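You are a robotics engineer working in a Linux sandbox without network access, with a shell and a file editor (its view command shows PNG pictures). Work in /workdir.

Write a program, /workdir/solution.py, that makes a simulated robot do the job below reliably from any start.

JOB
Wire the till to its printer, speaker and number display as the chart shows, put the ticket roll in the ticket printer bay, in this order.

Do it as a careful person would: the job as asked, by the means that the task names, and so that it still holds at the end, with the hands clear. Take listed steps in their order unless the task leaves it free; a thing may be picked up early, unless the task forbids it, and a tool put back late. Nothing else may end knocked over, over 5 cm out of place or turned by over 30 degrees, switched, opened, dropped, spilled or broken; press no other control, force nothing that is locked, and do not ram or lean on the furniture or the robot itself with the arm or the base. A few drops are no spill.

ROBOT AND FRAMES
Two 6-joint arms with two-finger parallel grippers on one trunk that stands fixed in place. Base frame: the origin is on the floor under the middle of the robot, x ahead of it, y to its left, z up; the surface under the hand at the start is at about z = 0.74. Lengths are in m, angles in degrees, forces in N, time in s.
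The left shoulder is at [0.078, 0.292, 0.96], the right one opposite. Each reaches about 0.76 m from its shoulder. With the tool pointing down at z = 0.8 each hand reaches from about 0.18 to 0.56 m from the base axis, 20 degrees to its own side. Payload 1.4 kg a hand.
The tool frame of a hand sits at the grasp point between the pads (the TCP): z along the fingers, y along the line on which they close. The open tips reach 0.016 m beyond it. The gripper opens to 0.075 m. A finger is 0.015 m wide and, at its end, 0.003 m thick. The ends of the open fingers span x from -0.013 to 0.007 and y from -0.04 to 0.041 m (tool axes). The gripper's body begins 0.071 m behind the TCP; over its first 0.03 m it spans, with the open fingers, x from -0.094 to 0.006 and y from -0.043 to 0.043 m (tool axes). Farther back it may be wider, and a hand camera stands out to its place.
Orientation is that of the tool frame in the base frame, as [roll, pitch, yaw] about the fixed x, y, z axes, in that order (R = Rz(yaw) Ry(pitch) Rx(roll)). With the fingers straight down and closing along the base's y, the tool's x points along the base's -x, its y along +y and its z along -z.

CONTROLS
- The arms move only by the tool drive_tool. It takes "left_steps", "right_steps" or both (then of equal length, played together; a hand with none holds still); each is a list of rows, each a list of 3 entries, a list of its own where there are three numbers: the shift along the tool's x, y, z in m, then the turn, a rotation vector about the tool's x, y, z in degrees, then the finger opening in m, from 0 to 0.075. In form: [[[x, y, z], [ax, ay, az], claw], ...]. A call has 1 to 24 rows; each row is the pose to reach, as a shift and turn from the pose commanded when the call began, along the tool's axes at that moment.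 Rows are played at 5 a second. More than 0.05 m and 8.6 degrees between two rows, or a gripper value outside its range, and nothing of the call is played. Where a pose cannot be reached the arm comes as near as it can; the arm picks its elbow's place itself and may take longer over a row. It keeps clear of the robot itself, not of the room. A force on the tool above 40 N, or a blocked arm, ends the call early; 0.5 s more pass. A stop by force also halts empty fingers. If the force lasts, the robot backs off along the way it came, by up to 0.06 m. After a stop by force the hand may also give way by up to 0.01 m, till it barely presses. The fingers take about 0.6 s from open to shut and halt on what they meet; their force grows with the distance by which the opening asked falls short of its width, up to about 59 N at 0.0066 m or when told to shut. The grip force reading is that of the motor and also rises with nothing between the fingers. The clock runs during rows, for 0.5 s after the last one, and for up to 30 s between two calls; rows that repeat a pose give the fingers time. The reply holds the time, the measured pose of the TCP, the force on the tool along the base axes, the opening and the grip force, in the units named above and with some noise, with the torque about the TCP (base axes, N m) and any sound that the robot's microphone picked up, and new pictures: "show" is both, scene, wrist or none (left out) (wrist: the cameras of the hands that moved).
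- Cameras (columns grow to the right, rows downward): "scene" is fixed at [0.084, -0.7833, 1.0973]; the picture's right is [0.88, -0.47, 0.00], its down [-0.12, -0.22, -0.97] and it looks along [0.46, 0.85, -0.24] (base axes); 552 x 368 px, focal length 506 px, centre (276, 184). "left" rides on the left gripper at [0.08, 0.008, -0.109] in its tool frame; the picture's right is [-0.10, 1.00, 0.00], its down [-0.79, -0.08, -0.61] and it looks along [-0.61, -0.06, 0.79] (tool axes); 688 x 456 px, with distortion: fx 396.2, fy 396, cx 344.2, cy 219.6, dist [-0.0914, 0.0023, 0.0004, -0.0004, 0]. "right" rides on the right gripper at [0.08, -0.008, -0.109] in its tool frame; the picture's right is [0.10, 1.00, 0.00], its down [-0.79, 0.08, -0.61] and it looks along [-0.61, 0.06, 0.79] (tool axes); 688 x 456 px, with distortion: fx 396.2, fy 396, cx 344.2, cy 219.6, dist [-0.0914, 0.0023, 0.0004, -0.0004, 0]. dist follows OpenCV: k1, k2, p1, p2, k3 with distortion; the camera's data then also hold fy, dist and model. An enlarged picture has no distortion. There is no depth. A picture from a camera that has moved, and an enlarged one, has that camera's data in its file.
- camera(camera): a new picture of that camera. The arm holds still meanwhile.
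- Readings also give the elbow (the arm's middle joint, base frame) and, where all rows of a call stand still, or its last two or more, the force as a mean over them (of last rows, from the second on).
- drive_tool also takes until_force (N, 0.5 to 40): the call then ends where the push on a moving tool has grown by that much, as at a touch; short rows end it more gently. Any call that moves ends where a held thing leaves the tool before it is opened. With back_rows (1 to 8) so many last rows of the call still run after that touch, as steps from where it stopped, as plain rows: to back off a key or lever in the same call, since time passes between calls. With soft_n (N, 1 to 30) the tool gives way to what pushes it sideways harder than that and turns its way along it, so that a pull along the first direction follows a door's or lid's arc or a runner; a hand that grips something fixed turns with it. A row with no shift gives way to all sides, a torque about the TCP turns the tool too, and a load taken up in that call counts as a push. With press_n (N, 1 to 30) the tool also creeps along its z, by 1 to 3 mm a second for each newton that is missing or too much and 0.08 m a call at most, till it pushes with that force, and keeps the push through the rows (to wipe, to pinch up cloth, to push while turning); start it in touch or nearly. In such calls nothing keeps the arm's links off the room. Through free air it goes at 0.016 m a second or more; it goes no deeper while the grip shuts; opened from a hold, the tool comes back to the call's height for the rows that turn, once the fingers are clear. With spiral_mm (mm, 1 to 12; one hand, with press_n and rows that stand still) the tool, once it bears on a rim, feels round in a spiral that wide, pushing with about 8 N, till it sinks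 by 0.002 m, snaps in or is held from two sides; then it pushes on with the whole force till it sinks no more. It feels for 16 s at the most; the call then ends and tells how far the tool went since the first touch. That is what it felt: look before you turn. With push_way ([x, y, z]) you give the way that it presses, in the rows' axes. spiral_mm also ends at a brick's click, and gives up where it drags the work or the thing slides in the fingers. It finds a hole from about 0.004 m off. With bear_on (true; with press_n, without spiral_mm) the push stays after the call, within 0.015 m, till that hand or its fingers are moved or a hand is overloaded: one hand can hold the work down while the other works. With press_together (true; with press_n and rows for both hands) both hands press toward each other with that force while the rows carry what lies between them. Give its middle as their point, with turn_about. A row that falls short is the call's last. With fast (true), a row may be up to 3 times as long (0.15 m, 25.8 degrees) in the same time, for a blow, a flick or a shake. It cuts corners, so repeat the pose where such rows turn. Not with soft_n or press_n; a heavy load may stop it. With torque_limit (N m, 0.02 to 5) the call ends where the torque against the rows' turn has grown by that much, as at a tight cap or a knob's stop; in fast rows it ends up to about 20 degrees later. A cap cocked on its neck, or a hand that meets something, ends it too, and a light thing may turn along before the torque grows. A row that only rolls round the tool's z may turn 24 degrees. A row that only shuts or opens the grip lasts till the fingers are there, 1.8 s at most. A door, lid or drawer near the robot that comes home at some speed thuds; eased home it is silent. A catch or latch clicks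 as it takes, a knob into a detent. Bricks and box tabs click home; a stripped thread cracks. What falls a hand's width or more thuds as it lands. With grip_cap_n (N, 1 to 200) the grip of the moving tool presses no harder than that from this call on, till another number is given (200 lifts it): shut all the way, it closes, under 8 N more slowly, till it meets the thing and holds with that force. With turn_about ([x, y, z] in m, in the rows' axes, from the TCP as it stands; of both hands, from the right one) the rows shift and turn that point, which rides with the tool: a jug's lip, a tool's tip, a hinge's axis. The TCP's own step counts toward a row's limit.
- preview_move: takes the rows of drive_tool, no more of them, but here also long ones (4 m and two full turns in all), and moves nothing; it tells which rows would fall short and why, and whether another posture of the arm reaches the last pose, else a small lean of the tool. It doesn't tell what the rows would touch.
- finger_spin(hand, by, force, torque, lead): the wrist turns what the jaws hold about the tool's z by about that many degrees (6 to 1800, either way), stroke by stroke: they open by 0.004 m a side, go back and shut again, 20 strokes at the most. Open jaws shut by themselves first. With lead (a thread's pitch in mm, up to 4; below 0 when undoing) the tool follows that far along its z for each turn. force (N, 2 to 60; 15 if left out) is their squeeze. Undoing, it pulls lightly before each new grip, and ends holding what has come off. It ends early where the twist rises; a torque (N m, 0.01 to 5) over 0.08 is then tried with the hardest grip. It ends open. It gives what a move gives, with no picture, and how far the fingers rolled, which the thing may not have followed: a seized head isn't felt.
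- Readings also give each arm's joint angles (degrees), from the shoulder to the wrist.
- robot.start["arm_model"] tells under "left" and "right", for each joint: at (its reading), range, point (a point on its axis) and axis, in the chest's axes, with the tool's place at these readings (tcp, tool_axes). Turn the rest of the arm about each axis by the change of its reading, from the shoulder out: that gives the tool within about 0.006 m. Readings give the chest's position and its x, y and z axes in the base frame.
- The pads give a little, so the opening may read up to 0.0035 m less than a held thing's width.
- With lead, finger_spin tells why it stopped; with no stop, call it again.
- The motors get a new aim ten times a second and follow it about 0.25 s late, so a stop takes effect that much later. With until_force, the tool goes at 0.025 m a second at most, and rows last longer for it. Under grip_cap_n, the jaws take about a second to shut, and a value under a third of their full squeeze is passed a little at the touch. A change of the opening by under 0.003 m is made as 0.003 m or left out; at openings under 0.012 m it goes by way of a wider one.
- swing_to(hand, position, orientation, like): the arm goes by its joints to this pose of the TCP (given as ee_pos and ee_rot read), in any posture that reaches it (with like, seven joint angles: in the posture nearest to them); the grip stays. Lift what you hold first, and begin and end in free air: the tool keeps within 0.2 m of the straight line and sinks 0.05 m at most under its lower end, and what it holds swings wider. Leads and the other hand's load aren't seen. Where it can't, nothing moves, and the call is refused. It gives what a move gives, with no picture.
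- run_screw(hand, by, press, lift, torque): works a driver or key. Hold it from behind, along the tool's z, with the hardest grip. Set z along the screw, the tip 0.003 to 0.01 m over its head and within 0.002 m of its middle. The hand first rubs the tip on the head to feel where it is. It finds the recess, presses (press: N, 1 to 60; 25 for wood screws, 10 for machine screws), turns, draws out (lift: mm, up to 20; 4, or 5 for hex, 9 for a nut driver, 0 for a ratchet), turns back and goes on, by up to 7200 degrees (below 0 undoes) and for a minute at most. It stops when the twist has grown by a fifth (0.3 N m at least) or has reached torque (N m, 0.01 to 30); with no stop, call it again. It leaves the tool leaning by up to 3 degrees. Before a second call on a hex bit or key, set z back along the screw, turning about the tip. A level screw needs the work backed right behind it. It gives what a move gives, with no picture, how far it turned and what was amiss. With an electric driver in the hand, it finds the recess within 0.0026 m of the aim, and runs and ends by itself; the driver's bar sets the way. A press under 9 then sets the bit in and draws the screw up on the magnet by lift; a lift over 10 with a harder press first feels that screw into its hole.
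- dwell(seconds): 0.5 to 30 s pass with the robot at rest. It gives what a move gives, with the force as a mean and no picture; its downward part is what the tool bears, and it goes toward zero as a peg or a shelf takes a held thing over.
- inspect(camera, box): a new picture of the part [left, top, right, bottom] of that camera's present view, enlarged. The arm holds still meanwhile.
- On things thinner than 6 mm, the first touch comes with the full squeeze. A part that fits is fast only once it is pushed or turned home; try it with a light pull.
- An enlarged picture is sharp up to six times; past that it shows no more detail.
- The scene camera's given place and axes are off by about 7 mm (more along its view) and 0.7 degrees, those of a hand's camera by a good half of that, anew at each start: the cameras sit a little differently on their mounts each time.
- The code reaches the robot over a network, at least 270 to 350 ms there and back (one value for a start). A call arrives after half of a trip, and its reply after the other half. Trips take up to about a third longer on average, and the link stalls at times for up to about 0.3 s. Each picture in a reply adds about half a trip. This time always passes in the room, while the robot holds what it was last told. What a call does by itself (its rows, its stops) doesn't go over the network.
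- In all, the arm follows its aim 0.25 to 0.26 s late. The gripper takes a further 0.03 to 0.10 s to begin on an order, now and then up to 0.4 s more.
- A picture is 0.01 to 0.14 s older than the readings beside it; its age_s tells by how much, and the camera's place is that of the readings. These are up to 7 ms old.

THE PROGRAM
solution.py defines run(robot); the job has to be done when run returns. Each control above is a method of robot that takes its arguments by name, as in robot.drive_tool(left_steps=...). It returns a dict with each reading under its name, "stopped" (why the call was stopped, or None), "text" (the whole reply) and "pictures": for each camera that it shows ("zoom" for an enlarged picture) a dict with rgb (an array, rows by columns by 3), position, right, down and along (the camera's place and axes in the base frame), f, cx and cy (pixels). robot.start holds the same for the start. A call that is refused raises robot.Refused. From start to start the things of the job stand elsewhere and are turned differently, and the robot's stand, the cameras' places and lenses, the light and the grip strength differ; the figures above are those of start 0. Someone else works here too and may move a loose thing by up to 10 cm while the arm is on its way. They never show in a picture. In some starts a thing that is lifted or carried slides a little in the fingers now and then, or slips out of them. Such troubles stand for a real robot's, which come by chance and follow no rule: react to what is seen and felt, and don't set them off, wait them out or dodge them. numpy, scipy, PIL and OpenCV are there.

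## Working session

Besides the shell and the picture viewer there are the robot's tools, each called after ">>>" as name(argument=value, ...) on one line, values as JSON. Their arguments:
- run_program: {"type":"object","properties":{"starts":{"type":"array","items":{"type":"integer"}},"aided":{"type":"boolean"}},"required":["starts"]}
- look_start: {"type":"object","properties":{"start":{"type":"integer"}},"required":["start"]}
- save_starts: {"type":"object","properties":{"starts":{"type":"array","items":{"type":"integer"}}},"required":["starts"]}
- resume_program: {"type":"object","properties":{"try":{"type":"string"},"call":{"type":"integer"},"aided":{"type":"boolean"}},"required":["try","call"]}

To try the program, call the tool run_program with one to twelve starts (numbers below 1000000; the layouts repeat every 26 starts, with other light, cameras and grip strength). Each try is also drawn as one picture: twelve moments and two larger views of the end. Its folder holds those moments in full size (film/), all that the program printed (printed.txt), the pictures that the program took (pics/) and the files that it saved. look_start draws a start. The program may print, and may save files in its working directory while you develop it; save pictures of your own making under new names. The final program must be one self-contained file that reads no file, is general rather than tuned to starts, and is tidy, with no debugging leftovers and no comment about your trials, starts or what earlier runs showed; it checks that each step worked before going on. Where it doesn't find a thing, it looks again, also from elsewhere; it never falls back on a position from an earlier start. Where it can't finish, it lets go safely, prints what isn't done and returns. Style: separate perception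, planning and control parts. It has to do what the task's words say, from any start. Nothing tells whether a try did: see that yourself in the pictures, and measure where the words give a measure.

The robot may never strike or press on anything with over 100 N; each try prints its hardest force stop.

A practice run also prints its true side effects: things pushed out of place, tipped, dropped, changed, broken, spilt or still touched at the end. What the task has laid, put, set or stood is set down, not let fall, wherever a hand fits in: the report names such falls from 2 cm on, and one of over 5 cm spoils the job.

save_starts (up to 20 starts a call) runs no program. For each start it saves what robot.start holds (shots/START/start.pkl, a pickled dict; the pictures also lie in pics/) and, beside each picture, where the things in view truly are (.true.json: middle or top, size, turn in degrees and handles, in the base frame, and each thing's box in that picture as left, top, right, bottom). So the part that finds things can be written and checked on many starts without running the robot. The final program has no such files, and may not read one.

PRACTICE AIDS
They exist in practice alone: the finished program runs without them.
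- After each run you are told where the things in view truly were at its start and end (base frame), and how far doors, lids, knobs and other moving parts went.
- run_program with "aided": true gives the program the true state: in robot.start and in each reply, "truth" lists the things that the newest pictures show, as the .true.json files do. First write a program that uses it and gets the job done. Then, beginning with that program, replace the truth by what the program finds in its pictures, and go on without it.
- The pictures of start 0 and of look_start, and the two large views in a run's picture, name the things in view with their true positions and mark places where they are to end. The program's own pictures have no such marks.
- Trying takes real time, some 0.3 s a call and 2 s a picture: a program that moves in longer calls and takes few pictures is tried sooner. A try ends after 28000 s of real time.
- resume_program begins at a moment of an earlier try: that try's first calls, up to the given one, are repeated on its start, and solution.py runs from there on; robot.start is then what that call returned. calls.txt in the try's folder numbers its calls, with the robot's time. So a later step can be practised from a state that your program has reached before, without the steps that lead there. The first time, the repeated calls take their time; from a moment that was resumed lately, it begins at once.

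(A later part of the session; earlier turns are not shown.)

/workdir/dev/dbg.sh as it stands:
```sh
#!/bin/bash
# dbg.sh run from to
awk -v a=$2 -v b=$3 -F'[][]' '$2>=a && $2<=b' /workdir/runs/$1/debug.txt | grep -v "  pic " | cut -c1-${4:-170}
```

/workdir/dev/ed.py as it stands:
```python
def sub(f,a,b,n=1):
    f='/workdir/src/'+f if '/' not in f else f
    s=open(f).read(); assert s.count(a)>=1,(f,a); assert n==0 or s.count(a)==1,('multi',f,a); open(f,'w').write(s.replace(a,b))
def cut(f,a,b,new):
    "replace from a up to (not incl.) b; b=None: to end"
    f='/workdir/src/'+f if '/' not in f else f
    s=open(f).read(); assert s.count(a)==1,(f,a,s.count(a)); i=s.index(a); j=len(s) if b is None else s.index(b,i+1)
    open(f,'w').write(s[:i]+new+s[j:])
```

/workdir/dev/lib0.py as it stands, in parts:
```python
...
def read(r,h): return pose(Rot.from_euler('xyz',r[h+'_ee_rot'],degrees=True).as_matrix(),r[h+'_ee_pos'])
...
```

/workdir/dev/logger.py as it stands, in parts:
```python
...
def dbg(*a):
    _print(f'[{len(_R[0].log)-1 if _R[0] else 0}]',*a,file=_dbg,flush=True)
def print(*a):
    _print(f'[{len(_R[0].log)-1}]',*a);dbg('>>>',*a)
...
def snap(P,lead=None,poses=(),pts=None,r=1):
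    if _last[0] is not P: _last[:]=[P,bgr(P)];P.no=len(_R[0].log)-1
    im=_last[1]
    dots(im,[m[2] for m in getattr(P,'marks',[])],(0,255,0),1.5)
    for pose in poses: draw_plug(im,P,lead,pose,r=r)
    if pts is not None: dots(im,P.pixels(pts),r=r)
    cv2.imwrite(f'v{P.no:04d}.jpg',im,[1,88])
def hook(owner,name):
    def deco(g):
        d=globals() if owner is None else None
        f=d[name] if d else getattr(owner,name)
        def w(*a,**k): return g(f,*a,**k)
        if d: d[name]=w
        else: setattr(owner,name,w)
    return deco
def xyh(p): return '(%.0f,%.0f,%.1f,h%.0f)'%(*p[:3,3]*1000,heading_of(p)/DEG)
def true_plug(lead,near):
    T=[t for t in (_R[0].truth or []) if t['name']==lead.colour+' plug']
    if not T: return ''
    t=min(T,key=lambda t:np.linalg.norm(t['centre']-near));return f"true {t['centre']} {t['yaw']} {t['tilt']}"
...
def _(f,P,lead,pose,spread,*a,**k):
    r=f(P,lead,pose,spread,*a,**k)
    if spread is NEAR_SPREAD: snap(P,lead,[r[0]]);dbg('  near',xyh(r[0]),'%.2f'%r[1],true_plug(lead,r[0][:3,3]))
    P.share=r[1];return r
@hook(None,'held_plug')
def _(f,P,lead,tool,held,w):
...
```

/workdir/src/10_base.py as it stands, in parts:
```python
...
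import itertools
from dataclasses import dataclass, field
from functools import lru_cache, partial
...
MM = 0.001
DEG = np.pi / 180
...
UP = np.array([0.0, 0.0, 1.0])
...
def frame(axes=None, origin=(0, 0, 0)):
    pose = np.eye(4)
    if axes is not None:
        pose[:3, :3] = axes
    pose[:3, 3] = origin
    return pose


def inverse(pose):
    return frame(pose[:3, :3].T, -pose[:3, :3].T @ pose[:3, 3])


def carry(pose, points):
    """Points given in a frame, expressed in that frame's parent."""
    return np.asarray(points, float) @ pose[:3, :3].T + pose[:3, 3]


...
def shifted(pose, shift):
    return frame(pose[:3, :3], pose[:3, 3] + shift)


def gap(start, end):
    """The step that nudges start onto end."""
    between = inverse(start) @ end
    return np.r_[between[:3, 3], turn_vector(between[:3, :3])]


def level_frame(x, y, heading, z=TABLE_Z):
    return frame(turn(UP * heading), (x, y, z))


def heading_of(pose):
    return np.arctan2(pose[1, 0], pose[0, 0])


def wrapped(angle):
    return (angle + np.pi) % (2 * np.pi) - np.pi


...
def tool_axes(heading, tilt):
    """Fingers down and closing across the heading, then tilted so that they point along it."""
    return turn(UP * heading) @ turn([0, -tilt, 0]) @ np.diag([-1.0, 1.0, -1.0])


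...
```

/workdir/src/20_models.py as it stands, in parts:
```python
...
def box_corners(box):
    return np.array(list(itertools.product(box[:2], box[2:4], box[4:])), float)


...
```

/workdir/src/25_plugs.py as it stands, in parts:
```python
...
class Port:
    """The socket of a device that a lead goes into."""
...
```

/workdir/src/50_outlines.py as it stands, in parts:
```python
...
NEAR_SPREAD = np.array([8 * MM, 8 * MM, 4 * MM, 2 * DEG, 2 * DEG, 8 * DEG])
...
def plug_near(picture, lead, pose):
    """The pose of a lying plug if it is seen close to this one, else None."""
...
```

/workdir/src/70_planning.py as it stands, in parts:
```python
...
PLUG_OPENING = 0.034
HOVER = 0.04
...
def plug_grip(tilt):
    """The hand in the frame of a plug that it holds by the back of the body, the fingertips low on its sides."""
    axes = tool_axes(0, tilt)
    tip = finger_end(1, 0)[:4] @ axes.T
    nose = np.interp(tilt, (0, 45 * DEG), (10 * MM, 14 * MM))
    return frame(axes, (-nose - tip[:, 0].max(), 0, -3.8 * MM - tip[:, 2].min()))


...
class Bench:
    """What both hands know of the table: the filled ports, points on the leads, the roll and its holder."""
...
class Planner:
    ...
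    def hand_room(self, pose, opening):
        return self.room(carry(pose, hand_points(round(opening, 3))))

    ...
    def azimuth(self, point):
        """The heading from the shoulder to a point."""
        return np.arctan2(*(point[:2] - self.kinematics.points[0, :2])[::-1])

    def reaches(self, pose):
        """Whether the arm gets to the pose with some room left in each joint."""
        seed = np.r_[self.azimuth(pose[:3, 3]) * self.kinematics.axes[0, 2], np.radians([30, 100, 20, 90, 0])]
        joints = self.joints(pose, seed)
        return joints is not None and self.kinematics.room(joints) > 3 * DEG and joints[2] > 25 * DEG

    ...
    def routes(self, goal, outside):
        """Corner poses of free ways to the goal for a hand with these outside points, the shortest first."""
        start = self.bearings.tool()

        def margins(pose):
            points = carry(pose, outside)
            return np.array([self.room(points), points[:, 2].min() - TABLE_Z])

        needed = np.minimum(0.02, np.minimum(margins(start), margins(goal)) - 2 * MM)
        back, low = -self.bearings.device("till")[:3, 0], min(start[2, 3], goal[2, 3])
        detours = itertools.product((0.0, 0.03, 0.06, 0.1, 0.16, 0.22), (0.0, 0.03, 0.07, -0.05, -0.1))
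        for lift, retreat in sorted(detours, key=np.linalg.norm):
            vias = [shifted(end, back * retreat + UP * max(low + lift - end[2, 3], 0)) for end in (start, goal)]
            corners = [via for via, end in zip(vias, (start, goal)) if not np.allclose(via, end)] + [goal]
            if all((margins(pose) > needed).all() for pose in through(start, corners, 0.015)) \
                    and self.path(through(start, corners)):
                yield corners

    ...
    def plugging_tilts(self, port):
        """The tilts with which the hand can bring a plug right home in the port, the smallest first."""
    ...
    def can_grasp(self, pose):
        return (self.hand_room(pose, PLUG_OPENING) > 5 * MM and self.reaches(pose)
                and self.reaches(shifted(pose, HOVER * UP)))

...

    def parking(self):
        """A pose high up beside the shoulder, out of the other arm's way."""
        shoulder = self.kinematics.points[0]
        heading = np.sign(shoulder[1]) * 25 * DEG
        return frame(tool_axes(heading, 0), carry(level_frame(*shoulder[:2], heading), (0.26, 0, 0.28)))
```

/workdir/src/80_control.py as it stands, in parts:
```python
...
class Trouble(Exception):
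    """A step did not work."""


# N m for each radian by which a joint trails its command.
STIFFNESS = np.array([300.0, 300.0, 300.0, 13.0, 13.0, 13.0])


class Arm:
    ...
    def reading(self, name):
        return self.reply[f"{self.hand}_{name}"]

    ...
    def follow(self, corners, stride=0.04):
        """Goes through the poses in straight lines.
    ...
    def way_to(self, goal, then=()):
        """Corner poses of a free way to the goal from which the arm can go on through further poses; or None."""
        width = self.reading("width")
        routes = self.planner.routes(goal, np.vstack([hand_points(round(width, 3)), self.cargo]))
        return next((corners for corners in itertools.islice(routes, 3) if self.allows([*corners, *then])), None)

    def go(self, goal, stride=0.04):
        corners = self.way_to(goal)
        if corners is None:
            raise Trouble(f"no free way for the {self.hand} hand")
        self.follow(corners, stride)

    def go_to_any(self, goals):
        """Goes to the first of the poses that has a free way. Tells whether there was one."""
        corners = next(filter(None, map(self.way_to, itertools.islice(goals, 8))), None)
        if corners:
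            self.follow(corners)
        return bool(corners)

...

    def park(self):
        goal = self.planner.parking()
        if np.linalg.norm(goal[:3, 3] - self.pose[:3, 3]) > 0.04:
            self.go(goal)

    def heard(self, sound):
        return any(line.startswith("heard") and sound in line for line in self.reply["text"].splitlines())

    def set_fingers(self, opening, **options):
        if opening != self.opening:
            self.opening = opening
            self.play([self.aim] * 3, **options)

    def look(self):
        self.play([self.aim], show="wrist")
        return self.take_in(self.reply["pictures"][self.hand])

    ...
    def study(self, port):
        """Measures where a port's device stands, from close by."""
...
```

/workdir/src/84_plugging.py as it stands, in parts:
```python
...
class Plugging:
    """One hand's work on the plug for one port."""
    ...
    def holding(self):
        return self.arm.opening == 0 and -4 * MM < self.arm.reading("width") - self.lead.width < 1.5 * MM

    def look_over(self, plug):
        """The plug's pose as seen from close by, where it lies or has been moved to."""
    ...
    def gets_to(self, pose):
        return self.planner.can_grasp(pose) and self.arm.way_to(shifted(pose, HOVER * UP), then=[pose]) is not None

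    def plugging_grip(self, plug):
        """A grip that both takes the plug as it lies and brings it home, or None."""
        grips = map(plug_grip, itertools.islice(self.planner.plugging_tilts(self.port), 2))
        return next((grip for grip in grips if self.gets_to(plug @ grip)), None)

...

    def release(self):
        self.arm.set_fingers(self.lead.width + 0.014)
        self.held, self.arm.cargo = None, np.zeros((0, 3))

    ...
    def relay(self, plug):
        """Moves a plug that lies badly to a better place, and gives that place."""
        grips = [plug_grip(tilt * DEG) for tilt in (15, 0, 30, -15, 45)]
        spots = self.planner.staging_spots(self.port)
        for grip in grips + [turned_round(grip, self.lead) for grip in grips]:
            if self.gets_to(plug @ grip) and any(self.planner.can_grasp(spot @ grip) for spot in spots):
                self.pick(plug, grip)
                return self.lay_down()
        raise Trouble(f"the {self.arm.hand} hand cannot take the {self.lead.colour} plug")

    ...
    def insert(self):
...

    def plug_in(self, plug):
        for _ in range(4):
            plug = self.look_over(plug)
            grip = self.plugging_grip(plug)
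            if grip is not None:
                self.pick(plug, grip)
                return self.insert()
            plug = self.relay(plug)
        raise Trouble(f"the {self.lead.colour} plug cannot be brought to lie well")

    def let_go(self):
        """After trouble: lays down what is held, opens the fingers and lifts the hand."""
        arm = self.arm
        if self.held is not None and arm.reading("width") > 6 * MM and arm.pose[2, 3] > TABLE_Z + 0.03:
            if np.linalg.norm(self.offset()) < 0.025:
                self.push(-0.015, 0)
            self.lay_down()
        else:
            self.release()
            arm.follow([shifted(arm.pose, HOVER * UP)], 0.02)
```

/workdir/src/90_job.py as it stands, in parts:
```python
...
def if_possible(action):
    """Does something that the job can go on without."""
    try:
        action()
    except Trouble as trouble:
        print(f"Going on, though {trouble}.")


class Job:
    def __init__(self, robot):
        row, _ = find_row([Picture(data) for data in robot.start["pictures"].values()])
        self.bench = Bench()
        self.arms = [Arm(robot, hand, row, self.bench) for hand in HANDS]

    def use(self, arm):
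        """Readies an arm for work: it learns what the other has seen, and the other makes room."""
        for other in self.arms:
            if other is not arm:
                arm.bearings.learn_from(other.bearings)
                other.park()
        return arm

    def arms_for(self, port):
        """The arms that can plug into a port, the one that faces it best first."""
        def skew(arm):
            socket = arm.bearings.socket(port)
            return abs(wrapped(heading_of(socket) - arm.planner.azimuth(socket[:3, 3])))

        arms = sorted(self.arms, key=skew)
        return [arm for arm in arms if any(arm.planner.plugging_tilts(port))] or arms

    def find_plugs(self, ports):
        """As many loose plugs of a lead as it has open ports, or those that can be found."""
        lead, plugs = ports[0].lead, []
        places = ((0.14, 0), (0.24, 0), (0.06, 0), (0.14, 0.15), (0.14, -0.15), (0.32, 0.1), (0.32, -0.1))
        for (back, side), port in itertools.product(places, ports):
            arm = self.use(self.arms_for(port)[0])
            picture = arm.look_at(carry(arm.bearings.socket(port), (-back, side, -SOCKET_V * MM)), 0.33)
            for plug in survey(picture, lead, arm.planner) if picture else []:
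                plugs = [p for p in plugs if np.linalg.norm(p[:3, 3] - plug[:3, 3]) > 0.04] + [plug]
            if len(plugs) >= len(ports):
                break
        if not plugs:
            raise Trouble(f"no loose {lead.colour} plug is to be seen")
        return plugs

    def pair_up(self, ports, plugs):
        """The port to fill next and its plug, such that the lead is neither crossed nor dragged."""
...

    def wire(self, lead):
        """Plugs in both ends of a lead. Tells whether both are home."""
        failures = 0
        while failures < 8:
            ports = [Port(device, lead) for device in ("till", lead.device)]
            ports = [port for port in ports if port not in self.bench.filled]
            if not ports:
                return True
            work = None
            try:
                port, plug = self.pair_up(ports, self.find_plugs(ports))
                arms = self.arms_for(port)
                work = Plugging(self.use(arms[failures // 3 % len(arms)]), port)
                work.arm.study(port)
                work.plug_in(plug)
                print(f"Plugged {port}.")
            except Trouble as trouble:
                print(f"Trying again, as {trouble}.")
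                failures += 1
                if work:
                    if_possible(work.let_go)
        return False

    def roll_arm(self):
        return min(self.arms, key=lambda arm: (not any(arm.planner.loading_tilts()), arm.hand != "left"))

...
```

```bash
cd /workdir
cat > /tmp/e1.py <<'E'
exec(open('/workdir/dev/ed.py').read())
# planning
sub('70_planning.py','(10 * MM, 14 * MM))','(10 * MM, 15.5 * MM))')
sub('70_planning.py','-3.8 * MM - tip','-3.3 * MM - tip')
sub('70_planning.py','''        needed = np.minimum(0.02, np.minimum(margins(start), margins(goal)) - 2 * MM)
''','''        if margins(goal)[0] <= 0:
            return
        needed = np.minimum(0.02, np.minimum(margins(start), margins(goal)) - 2 * MM)
''')
sub('70_planning.py','self.hand_room(pose, PLUG_OPENING) > 5 * MM','self.hand_room(pose, PLUG_OPENING) > 8 * MM')
cut('70_planning.py','    def parking(self):',None,'''    def parkings(self):
        """Poses high up beside the shoulder, out of the other arm's way."""
        shoulder = self.kinematics.points[0]
        for height, swing, reach in itertools.product((0.25, 0.21), (25, 45, 10), (0.28, 0.34)):
            heading = np.sign(shoulder[1]) * swing * DEG
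            pose = frame(tool_axes(heading, 15 * DEG), carry(level_frame(*shoulder[:2], heading), (reach, 0, height)))
            if self.reaches(pose):
                yield pose
''')
# control
cut('80_control.py','    def park(self):','    def heard(','''    def park(self):
        goals = list(self.planner.parkings())
        if all(np.linalg.norm(goal[:3, 3] - self.pose[:3, 3]) > 0.04 for goal in goals) and not self.go_to_any(goals):
            raise Trouble(f"the {self.hand} hand has no way to its resting place")

''')
sub('80_control.py','''    """A step did not work."""
''','''    """A step did not work."""


class OutOfReach(Trouble):
    """A hand cannot get to where a step has to be done."""
''')
# plugging
cut('84_plugging.py','    def plugging_grip(self, plug):','    def release(self):','''    def plugging_grips(self):
        """The grips with which the hand can bring the plug right home."""
        def brings_home(grip):
            return self.arm.way_to(self.socket @ frame(None, (-0.035, 0, 0)) @ grip, then=[self.socket @ grip])

        self.arm.set_fingers(PLUG_OPENING)
        grips = list(itertools.islice(filter(brings_home, map(plug_grip, self.planner.plugging_tilts(self.port))), 2))
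        if not grips:
            raise OutOfReach(f"the {self.arm.hand} hand cannot reach the socket of the {self.port.device}")
        return grips

    def close_in(self, plug, grip):
        """Brings the fingers round the plug by sight, and gives its pose."""
        arm = self.arm
        arm.go(shifted(plug @ grip, HOVER * UP))
        plug = plug_near(arm.look(), self.lead, plug)
        if plug is None:
            raise Trouble(f"the {self.lead.colour} plug is not below the fingers")
        arm.follow([shifted(plug @ grip, 0.012 * UP)], 0.02)
        closer = plug_near(arm.look(), self.lead, plug)
        plug = plug if closer is None else closer
        arm.follow([plug @ grip], 0.005)
        if arm.reading("force")[2] > 8:
            arm.follow([shifted(arm.pose, 1.5 * MM * UP)])
        elif np.linalg.norm(gap(arm.pose, plug @ grip)[:3]) > 2.2 * MM:
            arm.follow([plug @ grip])
        return plug

    def pick(self, plug, grip):
        """Grips the plug and lifts it."""
        arm = self.arm
        plug = self.close_in(plug, grip)
        self.held = inverse(arm.pose) @ plug
        self.held[1, 3] = 0
        arm.set_fingers(0.0)
        if not self.holding():
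            raise Trouble(f"the fingers did not close on the {self.lead.colour} plug alone")
        arm.cargo = carry(self.held, box_corners(self.lead.box))
        arm.follow([shifted(arm.pose, HOVER * UP)], 0.015)

''')
cut('84_plugging.py','    def plug_in(self, plug):','    def let_go(self):','''    def plug_in(self, plug):
        self.arm.study(self.port)
        grips = self.plugging_grips()
        for _ in range(4):
            plug = self.look_over(plug)
            self.arm.set_fingers(PLUG_OPENING)
            grip = next((grip for grip in grips if self.gets_to(plug @ grip)), None)
            if grip is not None:
                self.pick(plug, grip)
                return self.insert()
            plug = self.relay(plug)
        raise Trouble(f"the {self.lead.colour} plug cannot be brought to lie well")

''')
sub('84_plugging.py','raise Trouble(f"the {self.arm.hand} hand cannot take the {self.lead.colour} plug")','raise OutOfReach(f"the {self.arm.hand} hand cannot take the {self.lead.colour} plug")')
# job
sub('90_job.py','''        self.bench = Bench()
''','''        self.bench, self.setbacks = Bench(), Counter()
''')
sub('10_base.py','from dataclasses','from collections import Counter\nfrom dataclasses')
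sub('90_job.py','                other.park()\n','                if_possible(other.park)\n')
cut('90_job.py','    def arms_for(self, port):','    def find_plugs','''    def arm_for(self, port):
        """The arm to plug into a port: the one that faces it best, till it has failed there a few times."""
        def demerit(arm):
            socket = arm.bearings.socket(port)
            skew = abs(wrapped(heading_of(socket) - arm.planner.azimuth(socket[:3, 3])))
            return not any(arm.planner.plugging_tilts(port)), self.setbacks[arm, port] // 3, skew

        return min(self.arms, key=demerit)

''')
sub('90_job.py','self.use(self.arms_for(port)[0])','self.use(self.arm_for(port))')
cut('90_job.py','    def wire(self, lead):','    def roll_arm','''    def open_ports(self, lead):
        ports = Port("till", lead), Port(lead.device, lead)
        return [port for port in ports if port not in self.bench.filled]

    def wire(self, lead):
        """Plugs in both ends of a lead. Tells whether both are home."""
        for _ in range(12):
            ports, work = self.open_ports(lead), None
            if not ports or any(sum(self.setbacks[arm, port] for arm in self.arms) >= 12 for port in ports):
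                break
            try:
                port, plug = self.pair_up(ports, self.find_plugs(ports))
                work = Plugging(self.use(self.arm_for(port)), port)
                work.plug_in(plug)
                print(f"Plugged {port}.")
            except Trouble as trouble:
                print(f"Trying again, as {trouble}.")
                if work:
                    self.setbacks[work.arm, work.port] += 3 if isinstance(trouble, OutOfReach) else 1
                    if_possible(work.let_go)
        return not self.open_ports(lead)

''')
# logger
L='/workdir/dev/logger.py'
sub(L,'''    if spread is NEAR_SPREAD: snap(P,lead,[r[0]]);dbg('  near',xyh(r[0]),'%.2f'%r[1],true_plug(lead,r[0][:3,3]))
    P.share=r[1];return r
''','''    P.share=r[1];P.best=max(getattr(P,'best',0),r[1]);return r
@hook(None,'plug_near')
def _(f,P,lead,pose):
    r=f(P,lead,pose);snap(P,lead,[pose if r is None else r])
    dbg('  near',None if r is None else (xyh(r),gap(pose,r)/U),'%.2f'%P.best,true_plug(lead,pose[:3,3]));return r
@hook(Plugging,'close_in')
def _(f,s,plug,grip):
    r=f(s,plug,grip);dbg(' closed in',gap(r@grip,s.arm.pose)/U,'f',s.arm.reading('force'));return r
''')
E
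python /tmp/e1.py && dev/build.sh dev/logger.py && cat dev/t_lay.py && python dev/t_lay.py | cut -c1-220
```

```text
2104 solution.py
exec(open('/workdir/dev/src.py').read())
S=pickle.load(open('shots/0/start.pkl','rb'))
for h in HANDS:
    k=Kinematics(S,h);print(h,k.home/DEG);print(np.c_[k.limits/DEG,k.points,k.axes]);
for s in range(26):
    T=truths(s)
    bay=[t for t in T if 'bay' in t['name']]
    out=f"{s:2d} "
    if bay: out+=f"bay {bay[0]['top'][0]:.2f} {bay[0]['top'][1]:5.2f} "
    else: out+=' '*15
    for c in ('blue','green','red'):
        P={tuple(t['centre']):t for t in T if t['name']==c+' plug'}
        P=sorted(P.values(),key=lambda t:-t['centre'][1])
        Q=[]
        for t in P:
            if not any(np.linalg.norm(np.subtract(t['centre'],q['centre']))<.02 for q in Q): Q.append(t)
        out+=c[0]+':'+' '.join(f"({t['centre'][0]*100:.0f},{t['centre'][1]*100:.0f},{t['yaw']+90:.0f})" for t in Q)+' '
    r=[t for t in T if t['name']=='ticket roll']
    if r: out+=f"roll({r[0]['centre'][0]*100:.0f},{r[0]['centre'][1]*100:.0f},{r[0]['yaw']:.0f})"
    print(out)
left [23.77  3.36 95.42 80.94 90.12 23.66]
[[-148.    173.      0.06    0.3     0.92    0.      0.     -1.  ]
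 [ -88.    118.      0.08    0.29    0.96    0.4     0.92    0.  ]
 [   2.    175.      0.09    0.29    1.22    0.4     0.92    0.  ]
 [ -88.     88.      0.32    0.18    1.25    0.4     0.92    0.  ]
 [   2.    178.      0.36    0.17    1.17    0.92   -0.4     0.  ]
 [-118.    118.      0.32    0.18    1.14   -0.01    0.      1.  ]]
right [-20.98   5.57  93.62  80.95  90.46 -20.86]
[[-148.    173.      0.06   -0.3     0.92    0.      0.      1.  ]
 [ -88.    118.      0.08   -0.31    0.96    0.36    0.93    0.  ]
 [   2.    175.      0.1    -0.32    1.22    0.36    0.93    0.  ]
 [ -88.     88.      0.34   -0.41    1.24    0.36    0.93    0.  ]
 [   2.    178.      0.37   -0.42    1.17   -0.93    0.36    0.  ]
 [-118.    118.      0.34   -0.41    1.13   -0.01   -0.01   -1.  ]]
 0 bay 0.58  0.31 b:(46,30,-12) (43,14,-12) g:(42,-1,-25) (36,-13,-24) r:(45,7,4) (48,-28,3) roll(44,46,-27)
 1 bay 0.58  0.21 b:(51,32,-15) (46,15,-15) g:(42,-3,5) (44,-16,5) r:(34,2,-4) (32,-32,-3) roll(50,44,15)
 2 bay 0.53  0.31 b:(41,36,-11) (38,19,-10) g:(37,-7,28) (43,-18,28) r:(40,2,3) (42,-32,3) roll(45,44,132)
 3 bay 0.53  0.06 b:(41,4,-6) (39,-12,-6) g:(35,-18,29) (41,-29,28) r:(42,-20,-7) (36,-54,-10) roll(33,22,-68)
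 4 bay 0.53  0.26 b:(44,30,-6) (42,13,-6) g:(40,-7,13) (43,-20,13) r:(43,-0,-3) (42,-35,-3) roll(44,45,-103)
 5 bay 0.58  0.36 b:(42,31,24) (48,15,24) g:(46,4,-20) (42,-8,-20) r:(34,10,4) (37,-24,4) roll(44,48,52)
 6 bay 0.58  0.21 b:(48,14,-20) (42,-2,-20) g:(44,-14,-31) (37,-25,-31) r:(45,-8,-8) (41,-42,-8) roll(49,34,85)
 7 bay 0.53  0.16 b:(40,19,-15) (36,3,-15) g:(32,-16,20) (37,-28,20) r:(42,-11,-3) (40,-45,-3) roll(50,42,102)
 8 bay 0.58  0.36 b:(43,41,5) (44,24,5) g:(44,1,10) (47,-11,10) r:(40,12,7) (45,-22,7) roll(44,48,158)
 9 bay 0.58  0.21 b:(42,18,16) (47,2,16) g:(43,-13,8) (45,-26,8) r:(41,-3,5) (44,-37,5) roll(45,29,7)
10 bay 0.53  0.16 b:(43,17,-17) (38,1,-17) g:(24,-8,40) (32,-19,40) r:(39,-9,-8) (35,-43,-8) roll(31,41,13)
11 bay 0.58  0.36 b:(42,31,13) (45,14,13) g:(40,4,16) (44,-8,16) r:(39,14,12) (45,-20,10) roll(55,47,-10)
12 bay 0.58  0.11 b:(48,15,-3) (47,-2,-3) g:(40,-21,-4) (39,-34,-4) r:(36,-8,7) (40,-43,7) roll(41,35,-29)
13 bay 0.53  0.16 b:(42,11,-17) (37,-6,-17) g:(42,-19,-6) (40,-32,-6) r:(41,-14,3) (43,-49,3) roll(28,21,-27)
14 bay 0.53  0.31 b:(39,36,-7) (37,19,-7) g:(32,-3,36) (40,-14,36) r:(37,6,-6) (34,-28,-6) roll(47,43,59)
15 bay 0.53  0.41 b:(40,36,-24) (33,20,-24) g:(41,16,13) (44,4,13) r:(40,11,6) (43,-23,5) roll(38,65,-125)
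16 bay 0.53  0.16 b:(34,9,29) (42,-6,30) g:(29,-21,39) (37,-31,39) r:(42,-10,-18) (32,-44,-16) roll(44,33,90)
17 bay 0.53  0.16 b:(44,17,-13) (40,1,-13) g:(42,-25,-7) (41,-38,-7) r:(30,-10,18) (41,-43,18) roll(40,28,-106)
18 bay 0.58  0.21 b:(42,16,-1) (42,-1,-1) g:(37,-10,8) (38,-23,8) r:(42,-6,4) (44,-40,4) roll(53,47,26)
19 bay 0.58  0.31 b:(49,24,-32) (40,10,-32) g:(40,1,-4) (39,-12,-4) r:(38,5,2) (39,-30,2) roll(38,40,80)
20 bay 0.53  0.26 b:(34,20,22) (40,4,22) g:(33,2,-6) (31,-11,-6) r:(41,-4,4) (43,-39,4) roll(53,42,134)
21 bay 0.53  0.16 b:(35,13,16) (40,-3,16) g:(36,-15,9) (37,-27,15) r:(43,-8,3) (40,-42,-8) roll(50,33,2)
22 bay 0.70 -0.05 b:(57,4,-22) (51,-12,-21) g:(42,-10,-20) (38,-22,-20) r:(48,-17,-27) roll(67,9,0)
23 bay 0.58  0.11 b:(49,5,-32) (40,-9,-31) g:(41,-21,-12) (39,-33,-12) r:(34,-19,21) (47,-51,21) roll(36,33,-65)
24 bay 0.58  0.46 b:(42,49,6) (44,32,6) g:(44,15,8) (46,2,8) r:(34,24,22) (47,-8,23) roll(48,39,151)
25 bay 0.53  0.36 b:(36,29,16) (41,13,16) g:(30,12,-2) (29,-1,-2) r:(34,5,13) (42,-29,13) roll(48,55,58)
```

>>> run_program(starts=[1,5,10,16,17,25], aided=true)

```text
start 1: the program ran to its end; ended at 307 s after 210 calls; force stops 0; side effects: none; picture: runs/019_start1/film.png
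truly, at the start (base frame, m): blue lead middle [0.395, 0.258, 0.743]; blue plug middle [0.465, 0.151, 0.746], turned -105.0 degrees; blue plug middle [0.509, 0.316, 0.746], turned -105.0 degrees; green lead middle [0.353, -0.106, 0.743]; green plug middle [0.425, -0.034, 0.746], turned -85.0 degrees; green plug middle [0.437, -0.163, 0.746], turned -85.0 degrees; red lead middle [0.213, -0.141, 0.72]; red plug middle [0.344, 0.022, 0.746], turned -94.0 degrees; red plug middle [0.322, -0.321, 0.747], turned -93.0 degrees; ticket roll middle [0.495, 0.435, 0.773], turned 15.0 degrees; ticket printer bay top [0.584, 0.21, 0.82], turned -90.0 degrees; roll holder middle [0.495, 0.435, 0.745], turned 15.0 degrees
truly, at the end (base frame, m): blue lead middle [0.42, 0.122, 0.768]; blue plug middle [0.498, 0.032, 0.785], turned -85.0 degrees; blue plug middle [0.523, 0.21, 0.785], turned -90.0 degrees; green lead middle [0.445, -0.208, 0.761]; green plug middle [0.516, -0.157, 0.785], turned -85.0 degrees; green plug middle [0.499, -0.185, 0.746], turned -20.0 degrees; red lead middle [0.213, -0.141, 0.72]; red plug middle [0.344, 0.022, 0.746], turned -94.0 degrees; red plug middle [0.322, -0.321, 0.747], turned -93.0 degrees; ticket roll middle [0.495, 0.435, 0.773], turned 15.0 degrees; ticket printer bay top [0.584, 0.21, 0.82], turned -90.0 degrees; roll holder middle [0.495, 0.435, 0.745], turned 15.0 degrees
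[48] Plugged the blue lead into the printer.
[90] Plugged the blue lead into the till.
[137] Plugged the green lead into the till.
[155] Trying again, as the right hand cannot take the green plug.
[172] Trying again, as the right hand cannot take the green plug.
[189] Trying again, as the right hand cannot take the green plug.
[206] Trying again, as the right hand cannot take the green plug.
[210] Not done: wiring the till to the speaker, wiring the till to the display, putting the roll in the bay.
[210] real time 300 cpu 29

start 5: the program ran to its end; ended at 450 s after 316 calls; force stops 0; side effects: none; picture: runs/019_start5/film.png
truly, at the start (base frame, m): blue lead middle [0.363, 0.193, 0.743]; blue plug middle [0.484, 0.153, 0.746], turned -66.0 degrees; blue plug middle [0.416, 0.309, 0.746], turned -66.0 degrees; green lead middle [0.363, 0.006, 0.743]; green plug middle [0.458, 0.041, 0.746], turned -110.0 degrees; green plug middle [0.415, -0.081, 0.746], turned -110.0 degrees; red lead middle [0.229, -0.079, 0.731]; red plug middle [0.341, 0.103, 0.746], turned -86.0 degrees; red plug middle [0.366, -0.241, 0.746], turned -86.0 degrees; ticket roll middle [0.437, 0.485, 0.773], turned 52.0 degrees; ticket printer bay top [0.584, 0.36, 0.82], turned -90.0 degrees; roll holder middle [0.437, 0.485, 0.745], turned 52.0 degrees
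truly, at the end (base frame, m): blue lead middle [0.432, 0.27, 0.768]; blue plug middle [0.526, 0.188, 0.785], turned -85.0 degrees; blue plug middle [0.523, 0.36, 0.785], turned -89.0 degrees; green lead middle [0.457, -0.065, 0.777]; green plug middle [0.544, -0.001, 0.785], turned -85.0 degrees; green plug middle [0.524, -0.13, 0.785], turned -90.0 degrees; red lead middle [0.4, -0.094, 0.757]; red plug middle [0.534, 0.078, 0.785], turned -85.0 degrees; red plug middle [0.521, -0.265, 0.785], turned -89.0 degrees; ticket roll middle [0.586, 0.359, 0.849], turned 90.0 degrees; ticket printer bay top [0.584, 0.36, 0.82], turned -90.0 degrees; roll holder middle [0.437, 0.484, 0.745], turned 52.0 degrees
[49] Plugged the blue lead into the till.
[92] Plugged the blue lead into the printer.
[139] Plugged the green lead into the till.
[184] Plugged the green lead into the speaker.
[239] Plugged the red lead into the till.
[285] Plugged the red lead into the display.
[314] The roll stands in the bay.
[316] The job is done.
[316] real time 489 cpu 38

start 10: the program ran to its end; ended at 898 s after 723 calls; force stops 0; side effects: none; picture: runs/019_start10/film.png
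truly, at the start (base frame, m): blue lead middle [0.311, 0.118, 0.743]; blue plug middle [0.377, 0.008, 0.746], turned -107.0 degrees; blue plug middle [0.427, 0.171, 0.746], turned -107.0 degrees; green lead middle [0.221, -0.184, 0.744]; green plug middle [0.244, -0.082, 0.746], turned -50.0 degrees; green plug middle [0.318, -0.189, 0.746], turned -50.0 degrees; red lead middle [0.244, -0.246, 0.742]; red plug middle [0.393, -0.092, 0.746], turned -98.0 degrees; red plug middle [0.347, -0.434, 0.746], turned -98.0 degrees; ticket roll middle [0.31, 0.407, 0.773], turned 13.0 degrees; roll holder middle [0.31, 0.406, 0.745], turned 13.0 degrees; cream till middle [0.64, -0.076, 0.808], turned -84.0 degrees
truly, at the end (base frame, m): blue lead middle [0.373, 0.077, 0.767]; blue plug middle [0.46, -0.004, 0.785], turned -84.0 degrees; blue plug middle [0.473, 0.16, 0.785], turned -90.0 degrees; green lead middle [0.353, -0.176, 0.745]; green plug middle [0.376, -0.225, 0.751], turned 156.0 degrees; green plug middle [0.405, -0.201, 0.746], turned -80.0 degrees; red lead middle [0.243, -0.246, 0.742]; red plug middle [0.392, -0.092, 0.746], turned -98.0 degrees; red plug middle [0.347, -0.434, 0.746], turned -98.0 degrees; ticket roll middle [0.31, 0.407, 0.773], turned 13.0 degrees; ticket printer bay top [0.534, 0.16, 0.82], turned -90.0 degrees; roll holder middle [0.31, 0.406, 0.745], turned 13.0 degrees
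[52] Plugged the blue lead into the till.
[95] Plugged the blue lead into the printer.
[160] Trying again, as the green plug has slid in the fingers.
[208] Trying again, as the right arm did not get there: stopped in row 5 (right hand): the arm was blocked; the commanded pose is now the measured one.
[247] Trying again, as the green plug is held too short to go home.
[312] Trying again, as no loose green plug is to be seen.
[370] Trying again, as no loose green plug is to be seen.
[428] Trying again, as no loose green plug is to be seen.
[486] Trying again, as no loose green plug is to be seen.
[489] Trying again, as the right arm did not get there: it fell short.
[547] Trying again, as no loose green plug is to be seen.
[605] Trying again, as no loose green plug is to be seen.
[663] Trying again, as no loose green plug is to be seen.
[721] Trying again, as no loose green plug is to be seen.
[723] Not done: wiring the till to the speaker, wiring the till to the display, putting the roll in the bay.
[723] real time 1883 cpu 104

start 16: the program ran to its end; ended at 480 s after 356 calls; force stops 0; side effects: none; picture: runs/019_start16/film.png
truly, at the start (base frame, m): blue lead middle [0.301, -0.029, 0.743]; blue plug middle [0.425, -0.056, 0.746], turned -60.0 degrees; blue plug middle [0.342, 0.092, 0.746], turned -61.0 degrees; green lead middle [0.266, -0.305, 0.743]; green plug middle [0.286, -0.206, 0.746], turned -51.0 degrees; green plug middle [0.368, -0.307, 0.746], turned -51.0 degrees; red lead middle [0.247, -0.235, 0.743]; red plug middle [0.417, -0.104, 0.747], turned -108.0 degrees; red plug middle [0.322, -0.437, 0.746], turned -106.0 degrees; ticket roll middle [0.437, 0.333, 0.773], turned 90.0 degrees; ticket printer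 bay top [0.534, 0.16, 0.82], turned -90.0 degrees; roll holder middle [0.437, 0.333, 0.745], turned 90.0 degrees; cream till middle [0.655, -0.111, 0.808], turned -93.0 degrees
truly, at the end (base frame, m): blue lead middle [0.387, 0.074, 0.767]; blue plug middle [0.488, -0.012, 0.785], turned -93.0 degrees; blue plug middle [0.472, 0.16, 0.785], turned -90.0 degrees; green lead middle [0.399, -0.264, 0.777]; green plug middle [0.478, -0.201, 0.785], turned -93.0 degrees; green plug middle [0.474, -0.33, 0.785], turned -90.0 degrees; red lead middle [0.351, -0.288, 0.756]; red plug middle [0.48, -0.121, 0.785], turned -93.0 degrees; red plug middle [0.472, -0.465, 0.785], turned -90.0 degrees; ticket roll middle [0.536, 0.159, 0.849], turned 90.0 degrees; ticket printer bay top [0.534, 0.16, 0.82], turned -90.0 degrees; roll holder middle [0.437, 0.333, 0.745], turned 90.0 degrees
[50] Plugged the blue lead into the till.
[94] Plugged the blue lead into the printer.
[165] Plugged the green lead into the till.
[207] Plugged the green lead into the speaker.
[254] Plugged the red lead into the till.
[323] Plugged the red lead into the display.
[354] The roll stands in the bay.
[356] The job is done.
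[356] real time 509 cpu 38

start 17: the program ran to its end; ended at 434 s after 321 calls; force stops 0; side effects: none; picture: runs/019_start17/film.png
truly, at the start (base frame, m): blue lead middle [0.329, 0.113, 0.743]; blue plug middle [0.402, 0.008, 0.746], turned -103.0 degrees; blue plug middle [0.441, 0.174, 0.746], turned -103.0 degrees; green lead middle [0.338, -0.308, 0.743]; green plug middle [0.423, -0.253, 0.746], turned -97.0 degrees; green plug middle [0.406, -0.382, 0.746], turned -97.0 degrees; red lead middle [0.232, -0.304, 0.742]; red plug middle [0.302, -0.101, 0.746], turned -72.0 degrees; red plug middle [0.407, -0.43, 0.746], turned -72.0 degrees; ticket roll middle [0.398, 0.278, 0.773], turned -106.0 degrees; ticket printer bay top [0.534, 0.16, 0.82], turned -90.0 degrees; roll holder middle [0.397, 0.278, 0.745], turned -106.0 degrees; cream till middle [0.655, -0.123, 0.808], turned -97.0 degrees
truly, at the end (base frame, m): blue lead middle [0.391, 0.074, 0.767]; blue plug middle [0.495, -0.012, 0.785], turned -97.0 degrees; blue plug middle [0.473, 0.16, 0.785], turned -90.0 degrees; green lead middle [0.395, -0.263, 0.777]; green plug middle [0.47, -0.201, 0.785], turned -97.0 degrees; green plug middle [0.474, -0.33, 0.785], turned -90.0 degrees; red lead middle [0.351, -0.286, 0.757]; red plug middle [0.48, -0.121, 0.785], turned -97.0 degrees; red plug middle [0.471, -0.465, 0.785], turned -90.0 degrees; ticket roll middle [0.535, 0.161, 0.849], turned -90.0 degrees; ticket printer bay top [0.534, 0.16, 0.82], turned -90.0 degrees; roll holder middle [0.397, 0.277, 0.745], turned -106.0 degrees
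[48] Plugged the blue lead into the printer.
[89] Plugged the blue lead into the till.
[134] Plugged the green lead into the speaker.
[179] Plugged the green lead into the till.
[248] Plugged the red lead into the till.
[290] Plugged the red lead into the display.
[319] The roll stands in the bay.
[321] The job is done.
[321] real time 457 cpu 35

start 25: the program ran to its end; ended at 470 s after 318 calls; force stops 0; side effects: none; picture: runs/019_start25/film.png
truly, at the start (base frame, m): blue lead middle [0.295, 0.197, 0.743]; blue plug middle [0.413, 0.131, 0.746], turned -74.0 degrees; blue plug middle [0.365, 0.294, 0.746], turned -74.0 degrees; green lead middle [0.217, 0.062, 0.744]; green plug middle [0.297, 0.124, 0.746], turned -92.0 degrees; green plug middle [0.293, -0.006, 0.746], turned -92.0 degrees; red lead middle [0.25, -0.148, 0.742]; red plug middle [0.336, 0.049, 0.746], turned -77.0 degrees; red plug middle [0.415, -0.287, 0.746], turned -77.0 degrees; ticket roll middle [0.475, 0.546, 0.773], turned 58.0 degrees; ticket printer bay top [0.534, 0.36, 0.82], turned -90.0 degrees; cream till middle [0.641, 0.091, 0.808], turned -96.0 degrees; roll holder middle [0.475, 0.546, 0.745], turned 58.0 degrees
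truly, at the end (base frame, m): blue lead middle [0.382, 0.293, 0.767]; blue plug middle [0.478, 0.199, 0.785], turned -96.0 degrees; blue plug middle [0.473, 0.36, 0.785], turned -90.0 degrees; green lead middle [0.391, -0.059, 0.777]; green plug middle [0.459, 0.009, 0.785], turned -96.0 degrees; green plug middle [0.473, -0.13, 0.785], turned -90.0 degrees; red lead middle [0.346, -0.086, 0.757]; red plug middle [0.465, 0.089, 0.785], turned -96.0 degrees; red plug middle [0.471, -0.265, 0.785], turned -90.0 degrees; ticket roll middle [0.535, 0.36, 0.849], turned 90.0 degrees; ticket printer bay top [0.534, 0.36, 0.82], turned -90.0 degrees; roll holder middle [0.475, 0.545, 0.745], turned 58.0 degrees
[46] Plugged the blue lead into the till.
[90] Plugged the blue lead into the printer.
[156] Plugged the green lead into the till.
[201] Plugged the green lead into the speaker.
[247] Plugged the red lead into the display.
[291] Plugged the red lead into the till.
[316] The roll stands in the bay.
[318] The job is done.
[318] real time 500 cpu 38
```

```bash
cd /workdir && dev/dbg.sh 019_start1 90 160; dev/dbg.sh 019_start10 95 315
```

```text
[90] >>> Plugged the blue lead into the till.
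[95]   lying green ['(442,-173,744.6,h6)', '(429,-47,742.4,h6)']
[95] STUDY right the green lead into the till
[101]  device (530,-54,740.0,h5) off [-0.  -0.5 -0.  -1.8 -0.8  0.5] mount [-6.  -1.8  2.9 -0.   0.1  0. ]
[108]   lying green ['(459,-160,746.9,h5)', '(449,-29,744.9,h5)']
[110] PICK right the green lead into the till (449,-29,744.9,h5) tilt 36
[113]   near ('(448,-29,744.7,h6)', array([-0.6,  0.3, -0.2,  0. ,  0. ,  0.3])) 0.95 true [0.425, -0.034, 0.746] -85.0 90
[115]   near ('(451,-28,744.1,h6)', array([ 2.6,  0.4, -0.6,  0. ,  0. , -0.1])) 0.95 true [0.425, -0.034, 0.746] -85.0 90
[116]  closed in [-0.1 -0.  -0.6  0.  -0.2 -0. ] f [-2.3, -2.1, 4.6]
[118]  picked w 0.0107 [ 0.2  0.  -0.6  0.   0.2 -0. ]
[122]   held [-1.3  0.4  0.9 -0.2 -0.8 -0.4] 0.97
[122]  SIGHT [-23.1  -0.4   0.1  -0.6  -0.6  -0.5] true [0.475, -0.161, 0.786] -85.0 90
[124]   held [-0.3  0.  -0.1 -0.1  0.1  0.1] 1.00
[124]  SIGHT [-4.1  1.7  1.9  0.  -0.4  0. ] true [0.494, -0.157, 0.788] -85.0 90
[126]   held [ 0.4 -0.2 -0.  -0.  -0.3 -0. ] 0.95
[126]  SIGHT [-2.8  0.1  0.1 -0.1 -0.3 -0.2] true [0.495, -0.159, 0.786] -85.0 89
[127]  PUSH 0 0N [0. 0.] 1 -> [-0.4 -0.1  1.3 -0.1 -0.4 -0.2] f [-2.6 -1.   0.1]
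[128]  PUSH 4 4N [0. 0.] 1 -> [ 6.4 -0.7  1.4  0.2 -0.4 -0.1] f [-6.5 -0.9 -2.3]
[129]  PUSH 10 9N [0. 0.] 1 -> [14.3 -1.1  2.1  0.  -1.  -0.4] f [-8.  -1.4 -4.7]
[130]  PUSH 15 12N [0. 0.] 1 -> [17.3 -1.2  2.1 -0.1 -0.6 -0.4] f [-16.4  -1.2  -0.1]
[131]  PUSH 15 15N [0. 0.] 1 -> [18.3 -1.2  2.8 -0.1 -0.6 -0.3] f [-11.7  -1.2  -1.3]
[132]  PUSH 15 18N [0. 0.] 1 -> [20.2 -1.2  3.7 -0.  -1.  -0.4] f [-12.7  -1.5  -5.4]
[133]    ! ['heard: snap'] None
[133]  PUSH 15 21N [0. 0.] 1 -> [24.2 -1.3  4.9  0.  -1.9 -0.6] f [-14.   -0.5  -7.1]
[134]  PUSH 15 -3N [0. 0.] 1 -> [16.5  1.7 -0.2  0.2 -0.6  0. ] f [ 9.   2.  -4.8]
[135]  PUSH 15 0N [0. 0.] 1 -> [17.6  0.7  0.1  0.3 -0.7 -0.2] f [ 4.8  0.9 -3.2]
[137] >>> Plugged the green lead into the till.
[141]   lying green ['(510,-171,746.1,h69)']
[141] STUDY right the green lead into the speaker
[147]  device (547,-276,740.0,h0) off [ 0.  -0.5  0.1 -2.  -1.1  0. ] mount [-5.9 -1.6  3.   0.1  0.   0. ]
[154]   lying green ['(514,-170,745.5,h70)']
[155] RELAY
[155] >>> Trying again, as the right hand cannot take the green plug.
[95] >>> Plugged the blue lead into the printer.
[100]   lying green ['(259,-70,743.2,h37)', '(326,-183,744.5,h36)']
[100] STUDY right the green lead into the till
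[106]  device (488,-98,740.0,h4) off [ 0.  -0.7  0.1 -0.3  0.9 -2.4] mount [ 4.5 -5.6 -6.2 -0.2  0.1  0.5]
[113]   lying green ['(331,-184,745.5,h38)', '(259,-75,745.8,h39)']
[120] RELAY
[124] PICK right the green lead into the till (259,-75,745.8,h39) tilt 0
[127]   near ('(259,-75,744.9,h39)', array([-0.1,  0. , -0.9,  0. ,  0. , -0. ])) 0.94 true [0.244, -0.082, 0.746] -50.0 90
[129]   near ('(259,-74,745.5,h39)', array([0.2, 0.4, 0.6, 0. , 0. , 0.1])) 0.98 true [0.244, -0.082, 0.746] -50.0 90
[131]  closed in [-0.2 -1.1 -5.2  0.1  0.   0.2] f [0.3, 2.1, 5.7]
[133]  picked w 0.0111 [-0.2  0.  -5.1  0.1 -0.   0.2]
[139]  laid (395,-205,746.0,h4)
[143]   lying green ['(395,-204,744.3,h2)']
[145] PICK right the green lead into the till (395,-204,744.3,h2) tilt 36
[148]   near ('(401,-204,742.0,h2)', array([ 6.5,  0.2, -2.2,  0. ,  0. , -0.1])) 0.83 true [0.376, -0.202, 0.749] -86.0 80
[150]   near ('(400,-204,744.0,h2)', array([-1.1, -0.6,  2. ,  0. ,  0. , -0.3])) 0.84 true [0.376, -0.202, 0.749] -86.0 80
[152]  closed in [-1.9  0.4 -1.2 -0.2 -0.4 -0.1] f [-0.2, -0.1, -1.7]
[154]  picked w 0.0112 [-0.9  0.  -2.2 -0.1  0.4 -0.2]
[158]   held [-4.1  0.6  1.7 -1.   9.5 -0.4] 0.89
[158]  SIGHT [-24.4  -0.7   0.3  -1.3   9.6  -0.8] true [0.437, -0.197, 0.791] -84.0 80
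[160]   held None 0.30
[160] >>> Trying again, as the green plug has slid in the fingers.
[161]  PUSH -15 0N [0. 0.] 1 -> [-15.9  -0.5  -1.5   0.1   0.4   0.1] f [ 1.4  0.5 -1.9]
[171]   lying green ['(353,-191,745.7,h113)', '(420,-205,745.2,h6)']
[171] STUDY right the green lead into the till
[174]  device (488,-97,740.0,h5) off [ 0.  -0.5 -0.  -0.5  0.8 -2.9] mount [ 4.3 -5.6 -6.7 -0.3  0.2  0.6]
[181]   lying green ['(420,-201,746.1,h3)', '(354,-187,744.8,h112)']
[183] PICK right the green lead into the till (354,-187,744.8,h112) tilt 36
[186]   near ('(349,-183,744.1,h112)', array([ 5. ,  3. , -0.7,  0. ,  0. , -0. ])) 0.76 true [0.354, -0.197, 0.746] 23.0 90
[188]   near ('(350,-182,744.6,h112)', array([ 0.9, -0.7,  0.5,  0. ,  0. ,  0.2])) 0.82 true [0.354, -0.197, 0.746] 23.0 90
[190]  closed in [-2.2  0.3 -2.7 -0.1 -0.3  0.4] f [1.7, -2.2, 1.7]
[192]  picked w 0.0108 [-0.3  0.  -3.6 -0.4  0.3  0.3]
[196]   held [ 3.7 -1.   1.4 -0.3 -2.  -3.3] 0.53
[196]  SIGHT [-14.6  -2.9   3.7  -0.1  -2.5  -3.4] true [0.455, -0.196, 0.786] -87.0 91
[198]   held [ 2.4  0.1 -1.6 -0.8 -1.2 -0.2] 0.00
[198]  SIGHT [-1.7  0.7 -1.1 -0.7 -1.2 -0.3] true [0.464, -0.193, 0.783] -83.0 89
[200]   held [ 0.6  0.2  0.5 -0.5 -1.7  0. ] 0.00
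[200]  SIGHT [-3.8  0.9  0.2 -0.6 -1.5  0.2] true [0.462, -0.194, 0.785] -83.0 88
[201]  PUSH 0 0N [0. 0.] 1 -> [ 0.4 -1.1  1.2 -0.3 -0.   0. ] f [-1.9 -0.3 -0.1]
[202]  PUSH 4 4N [0. 0.] 1 -> [ 5.4 -1.2  2.2 -0.1 -0.4 -0.1] f [-7.6 -1.1  2.2]
[203]  PUSH 10 9N [0. 0.] 1 -> [ 9.9 -1.9  2.5 -0.1 -0.  -0.2] f [-16.1  -3.2   6.3]
[204]  PUSH 15 12N [0. 0.] 1 -> [12.  -2.   1.6 -0.1  0.8 -0.3] f [-22.   -3.    8.6]
[205]  PUSH 15 15N [0. 0.] 1 -> [13.7 -2.2  2.4 -0.3  0.6 -0.4] f [-22.   -3.6   5.8]
[206]  PUSH 15 18N [0. 0.] 1 -> [15.  -2.5  3.1 -0.3  0.1 -0.5] f [-18.7  -0.7   4.4]
[207]    ! [] stopped in row 5 (right hand): the arm was blocked; the commanded pose is now the measured one
[208]  PUSH 15 21N [0. 0.] 1 -> [ 6.  -2.  -1.6 -0.1  2.3 -0.2] f [-0.2  1.   2.4]
[208] >>> Trying again, as the right arm did not get there: stopped in row 5 (right hand): the arm was blocked; the commanded pose is now the measured one.
[209]  PUSH -15 0N [0. 0.] 1 -> [-6.3 -0.8  2.   0.  -1.8 -0. ] f [ 3.2  0.5 -0.6]
[219]   lying green ['(425,-205,745.4,h19)']
[222]   lying green ['(358,-248,744.9,h-133)']
[222] STUDY right the green lead into the till
[225]  device (488,-95,740.0,h5) off [ 0.  -0.4 -0.  -0.7  0.4 -3.2] mount [ 4.2 -4.4 -6.9  0.1  0.2  0.8]
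[232]   lying green ['(428,-203,743.6,h19)']
[234] PICK right the green lead into the till (428,-203,743.6,h19) tilt 36
[237]   near ('(431,-202,743.7,h20)', array([ 3. , -0.1,  0.2,  0. ,  0. ,  0.5])) 0.67 true [0.41, -0.206, 0.746] -70.0 90
[239]   near ('(433,-201,743.2,h19)', array([ 2.7,  0.8, -0.5,  0. ,  0. , -1.2])) 0.67 true [0.41, -0.206, 0.746] -70.0 90
[241]  closed in [-1.7  0.6 -1.6 -0.1 -0.  -0.1] f [-1.7, -0.2, 0.4]
[243]  picked w 0.0109 [-0.4  0.  -2.3 -0.   0.  -0.1]
[247]   held [-6.4 -0.   2.1 -1.  -0.2 -0.9] 0.83
[247] >>> Trying again, as the green plug is held too short to go home.
[257]   lying green []
[260]   lying green []
[263]   lying green []
[268]   lying green []
[271]   lying green []
[274]   lying green []
[277]   lying green []
[280]   lying green []
[283]   lying green []
[286]   lying green []
[291]   lying green []
[300]   lying green []
[309]   lying green []
[312]   lying green []
[312] >>> Trying again, as no loose green plug is to be seen.
[315]   lying green []
```

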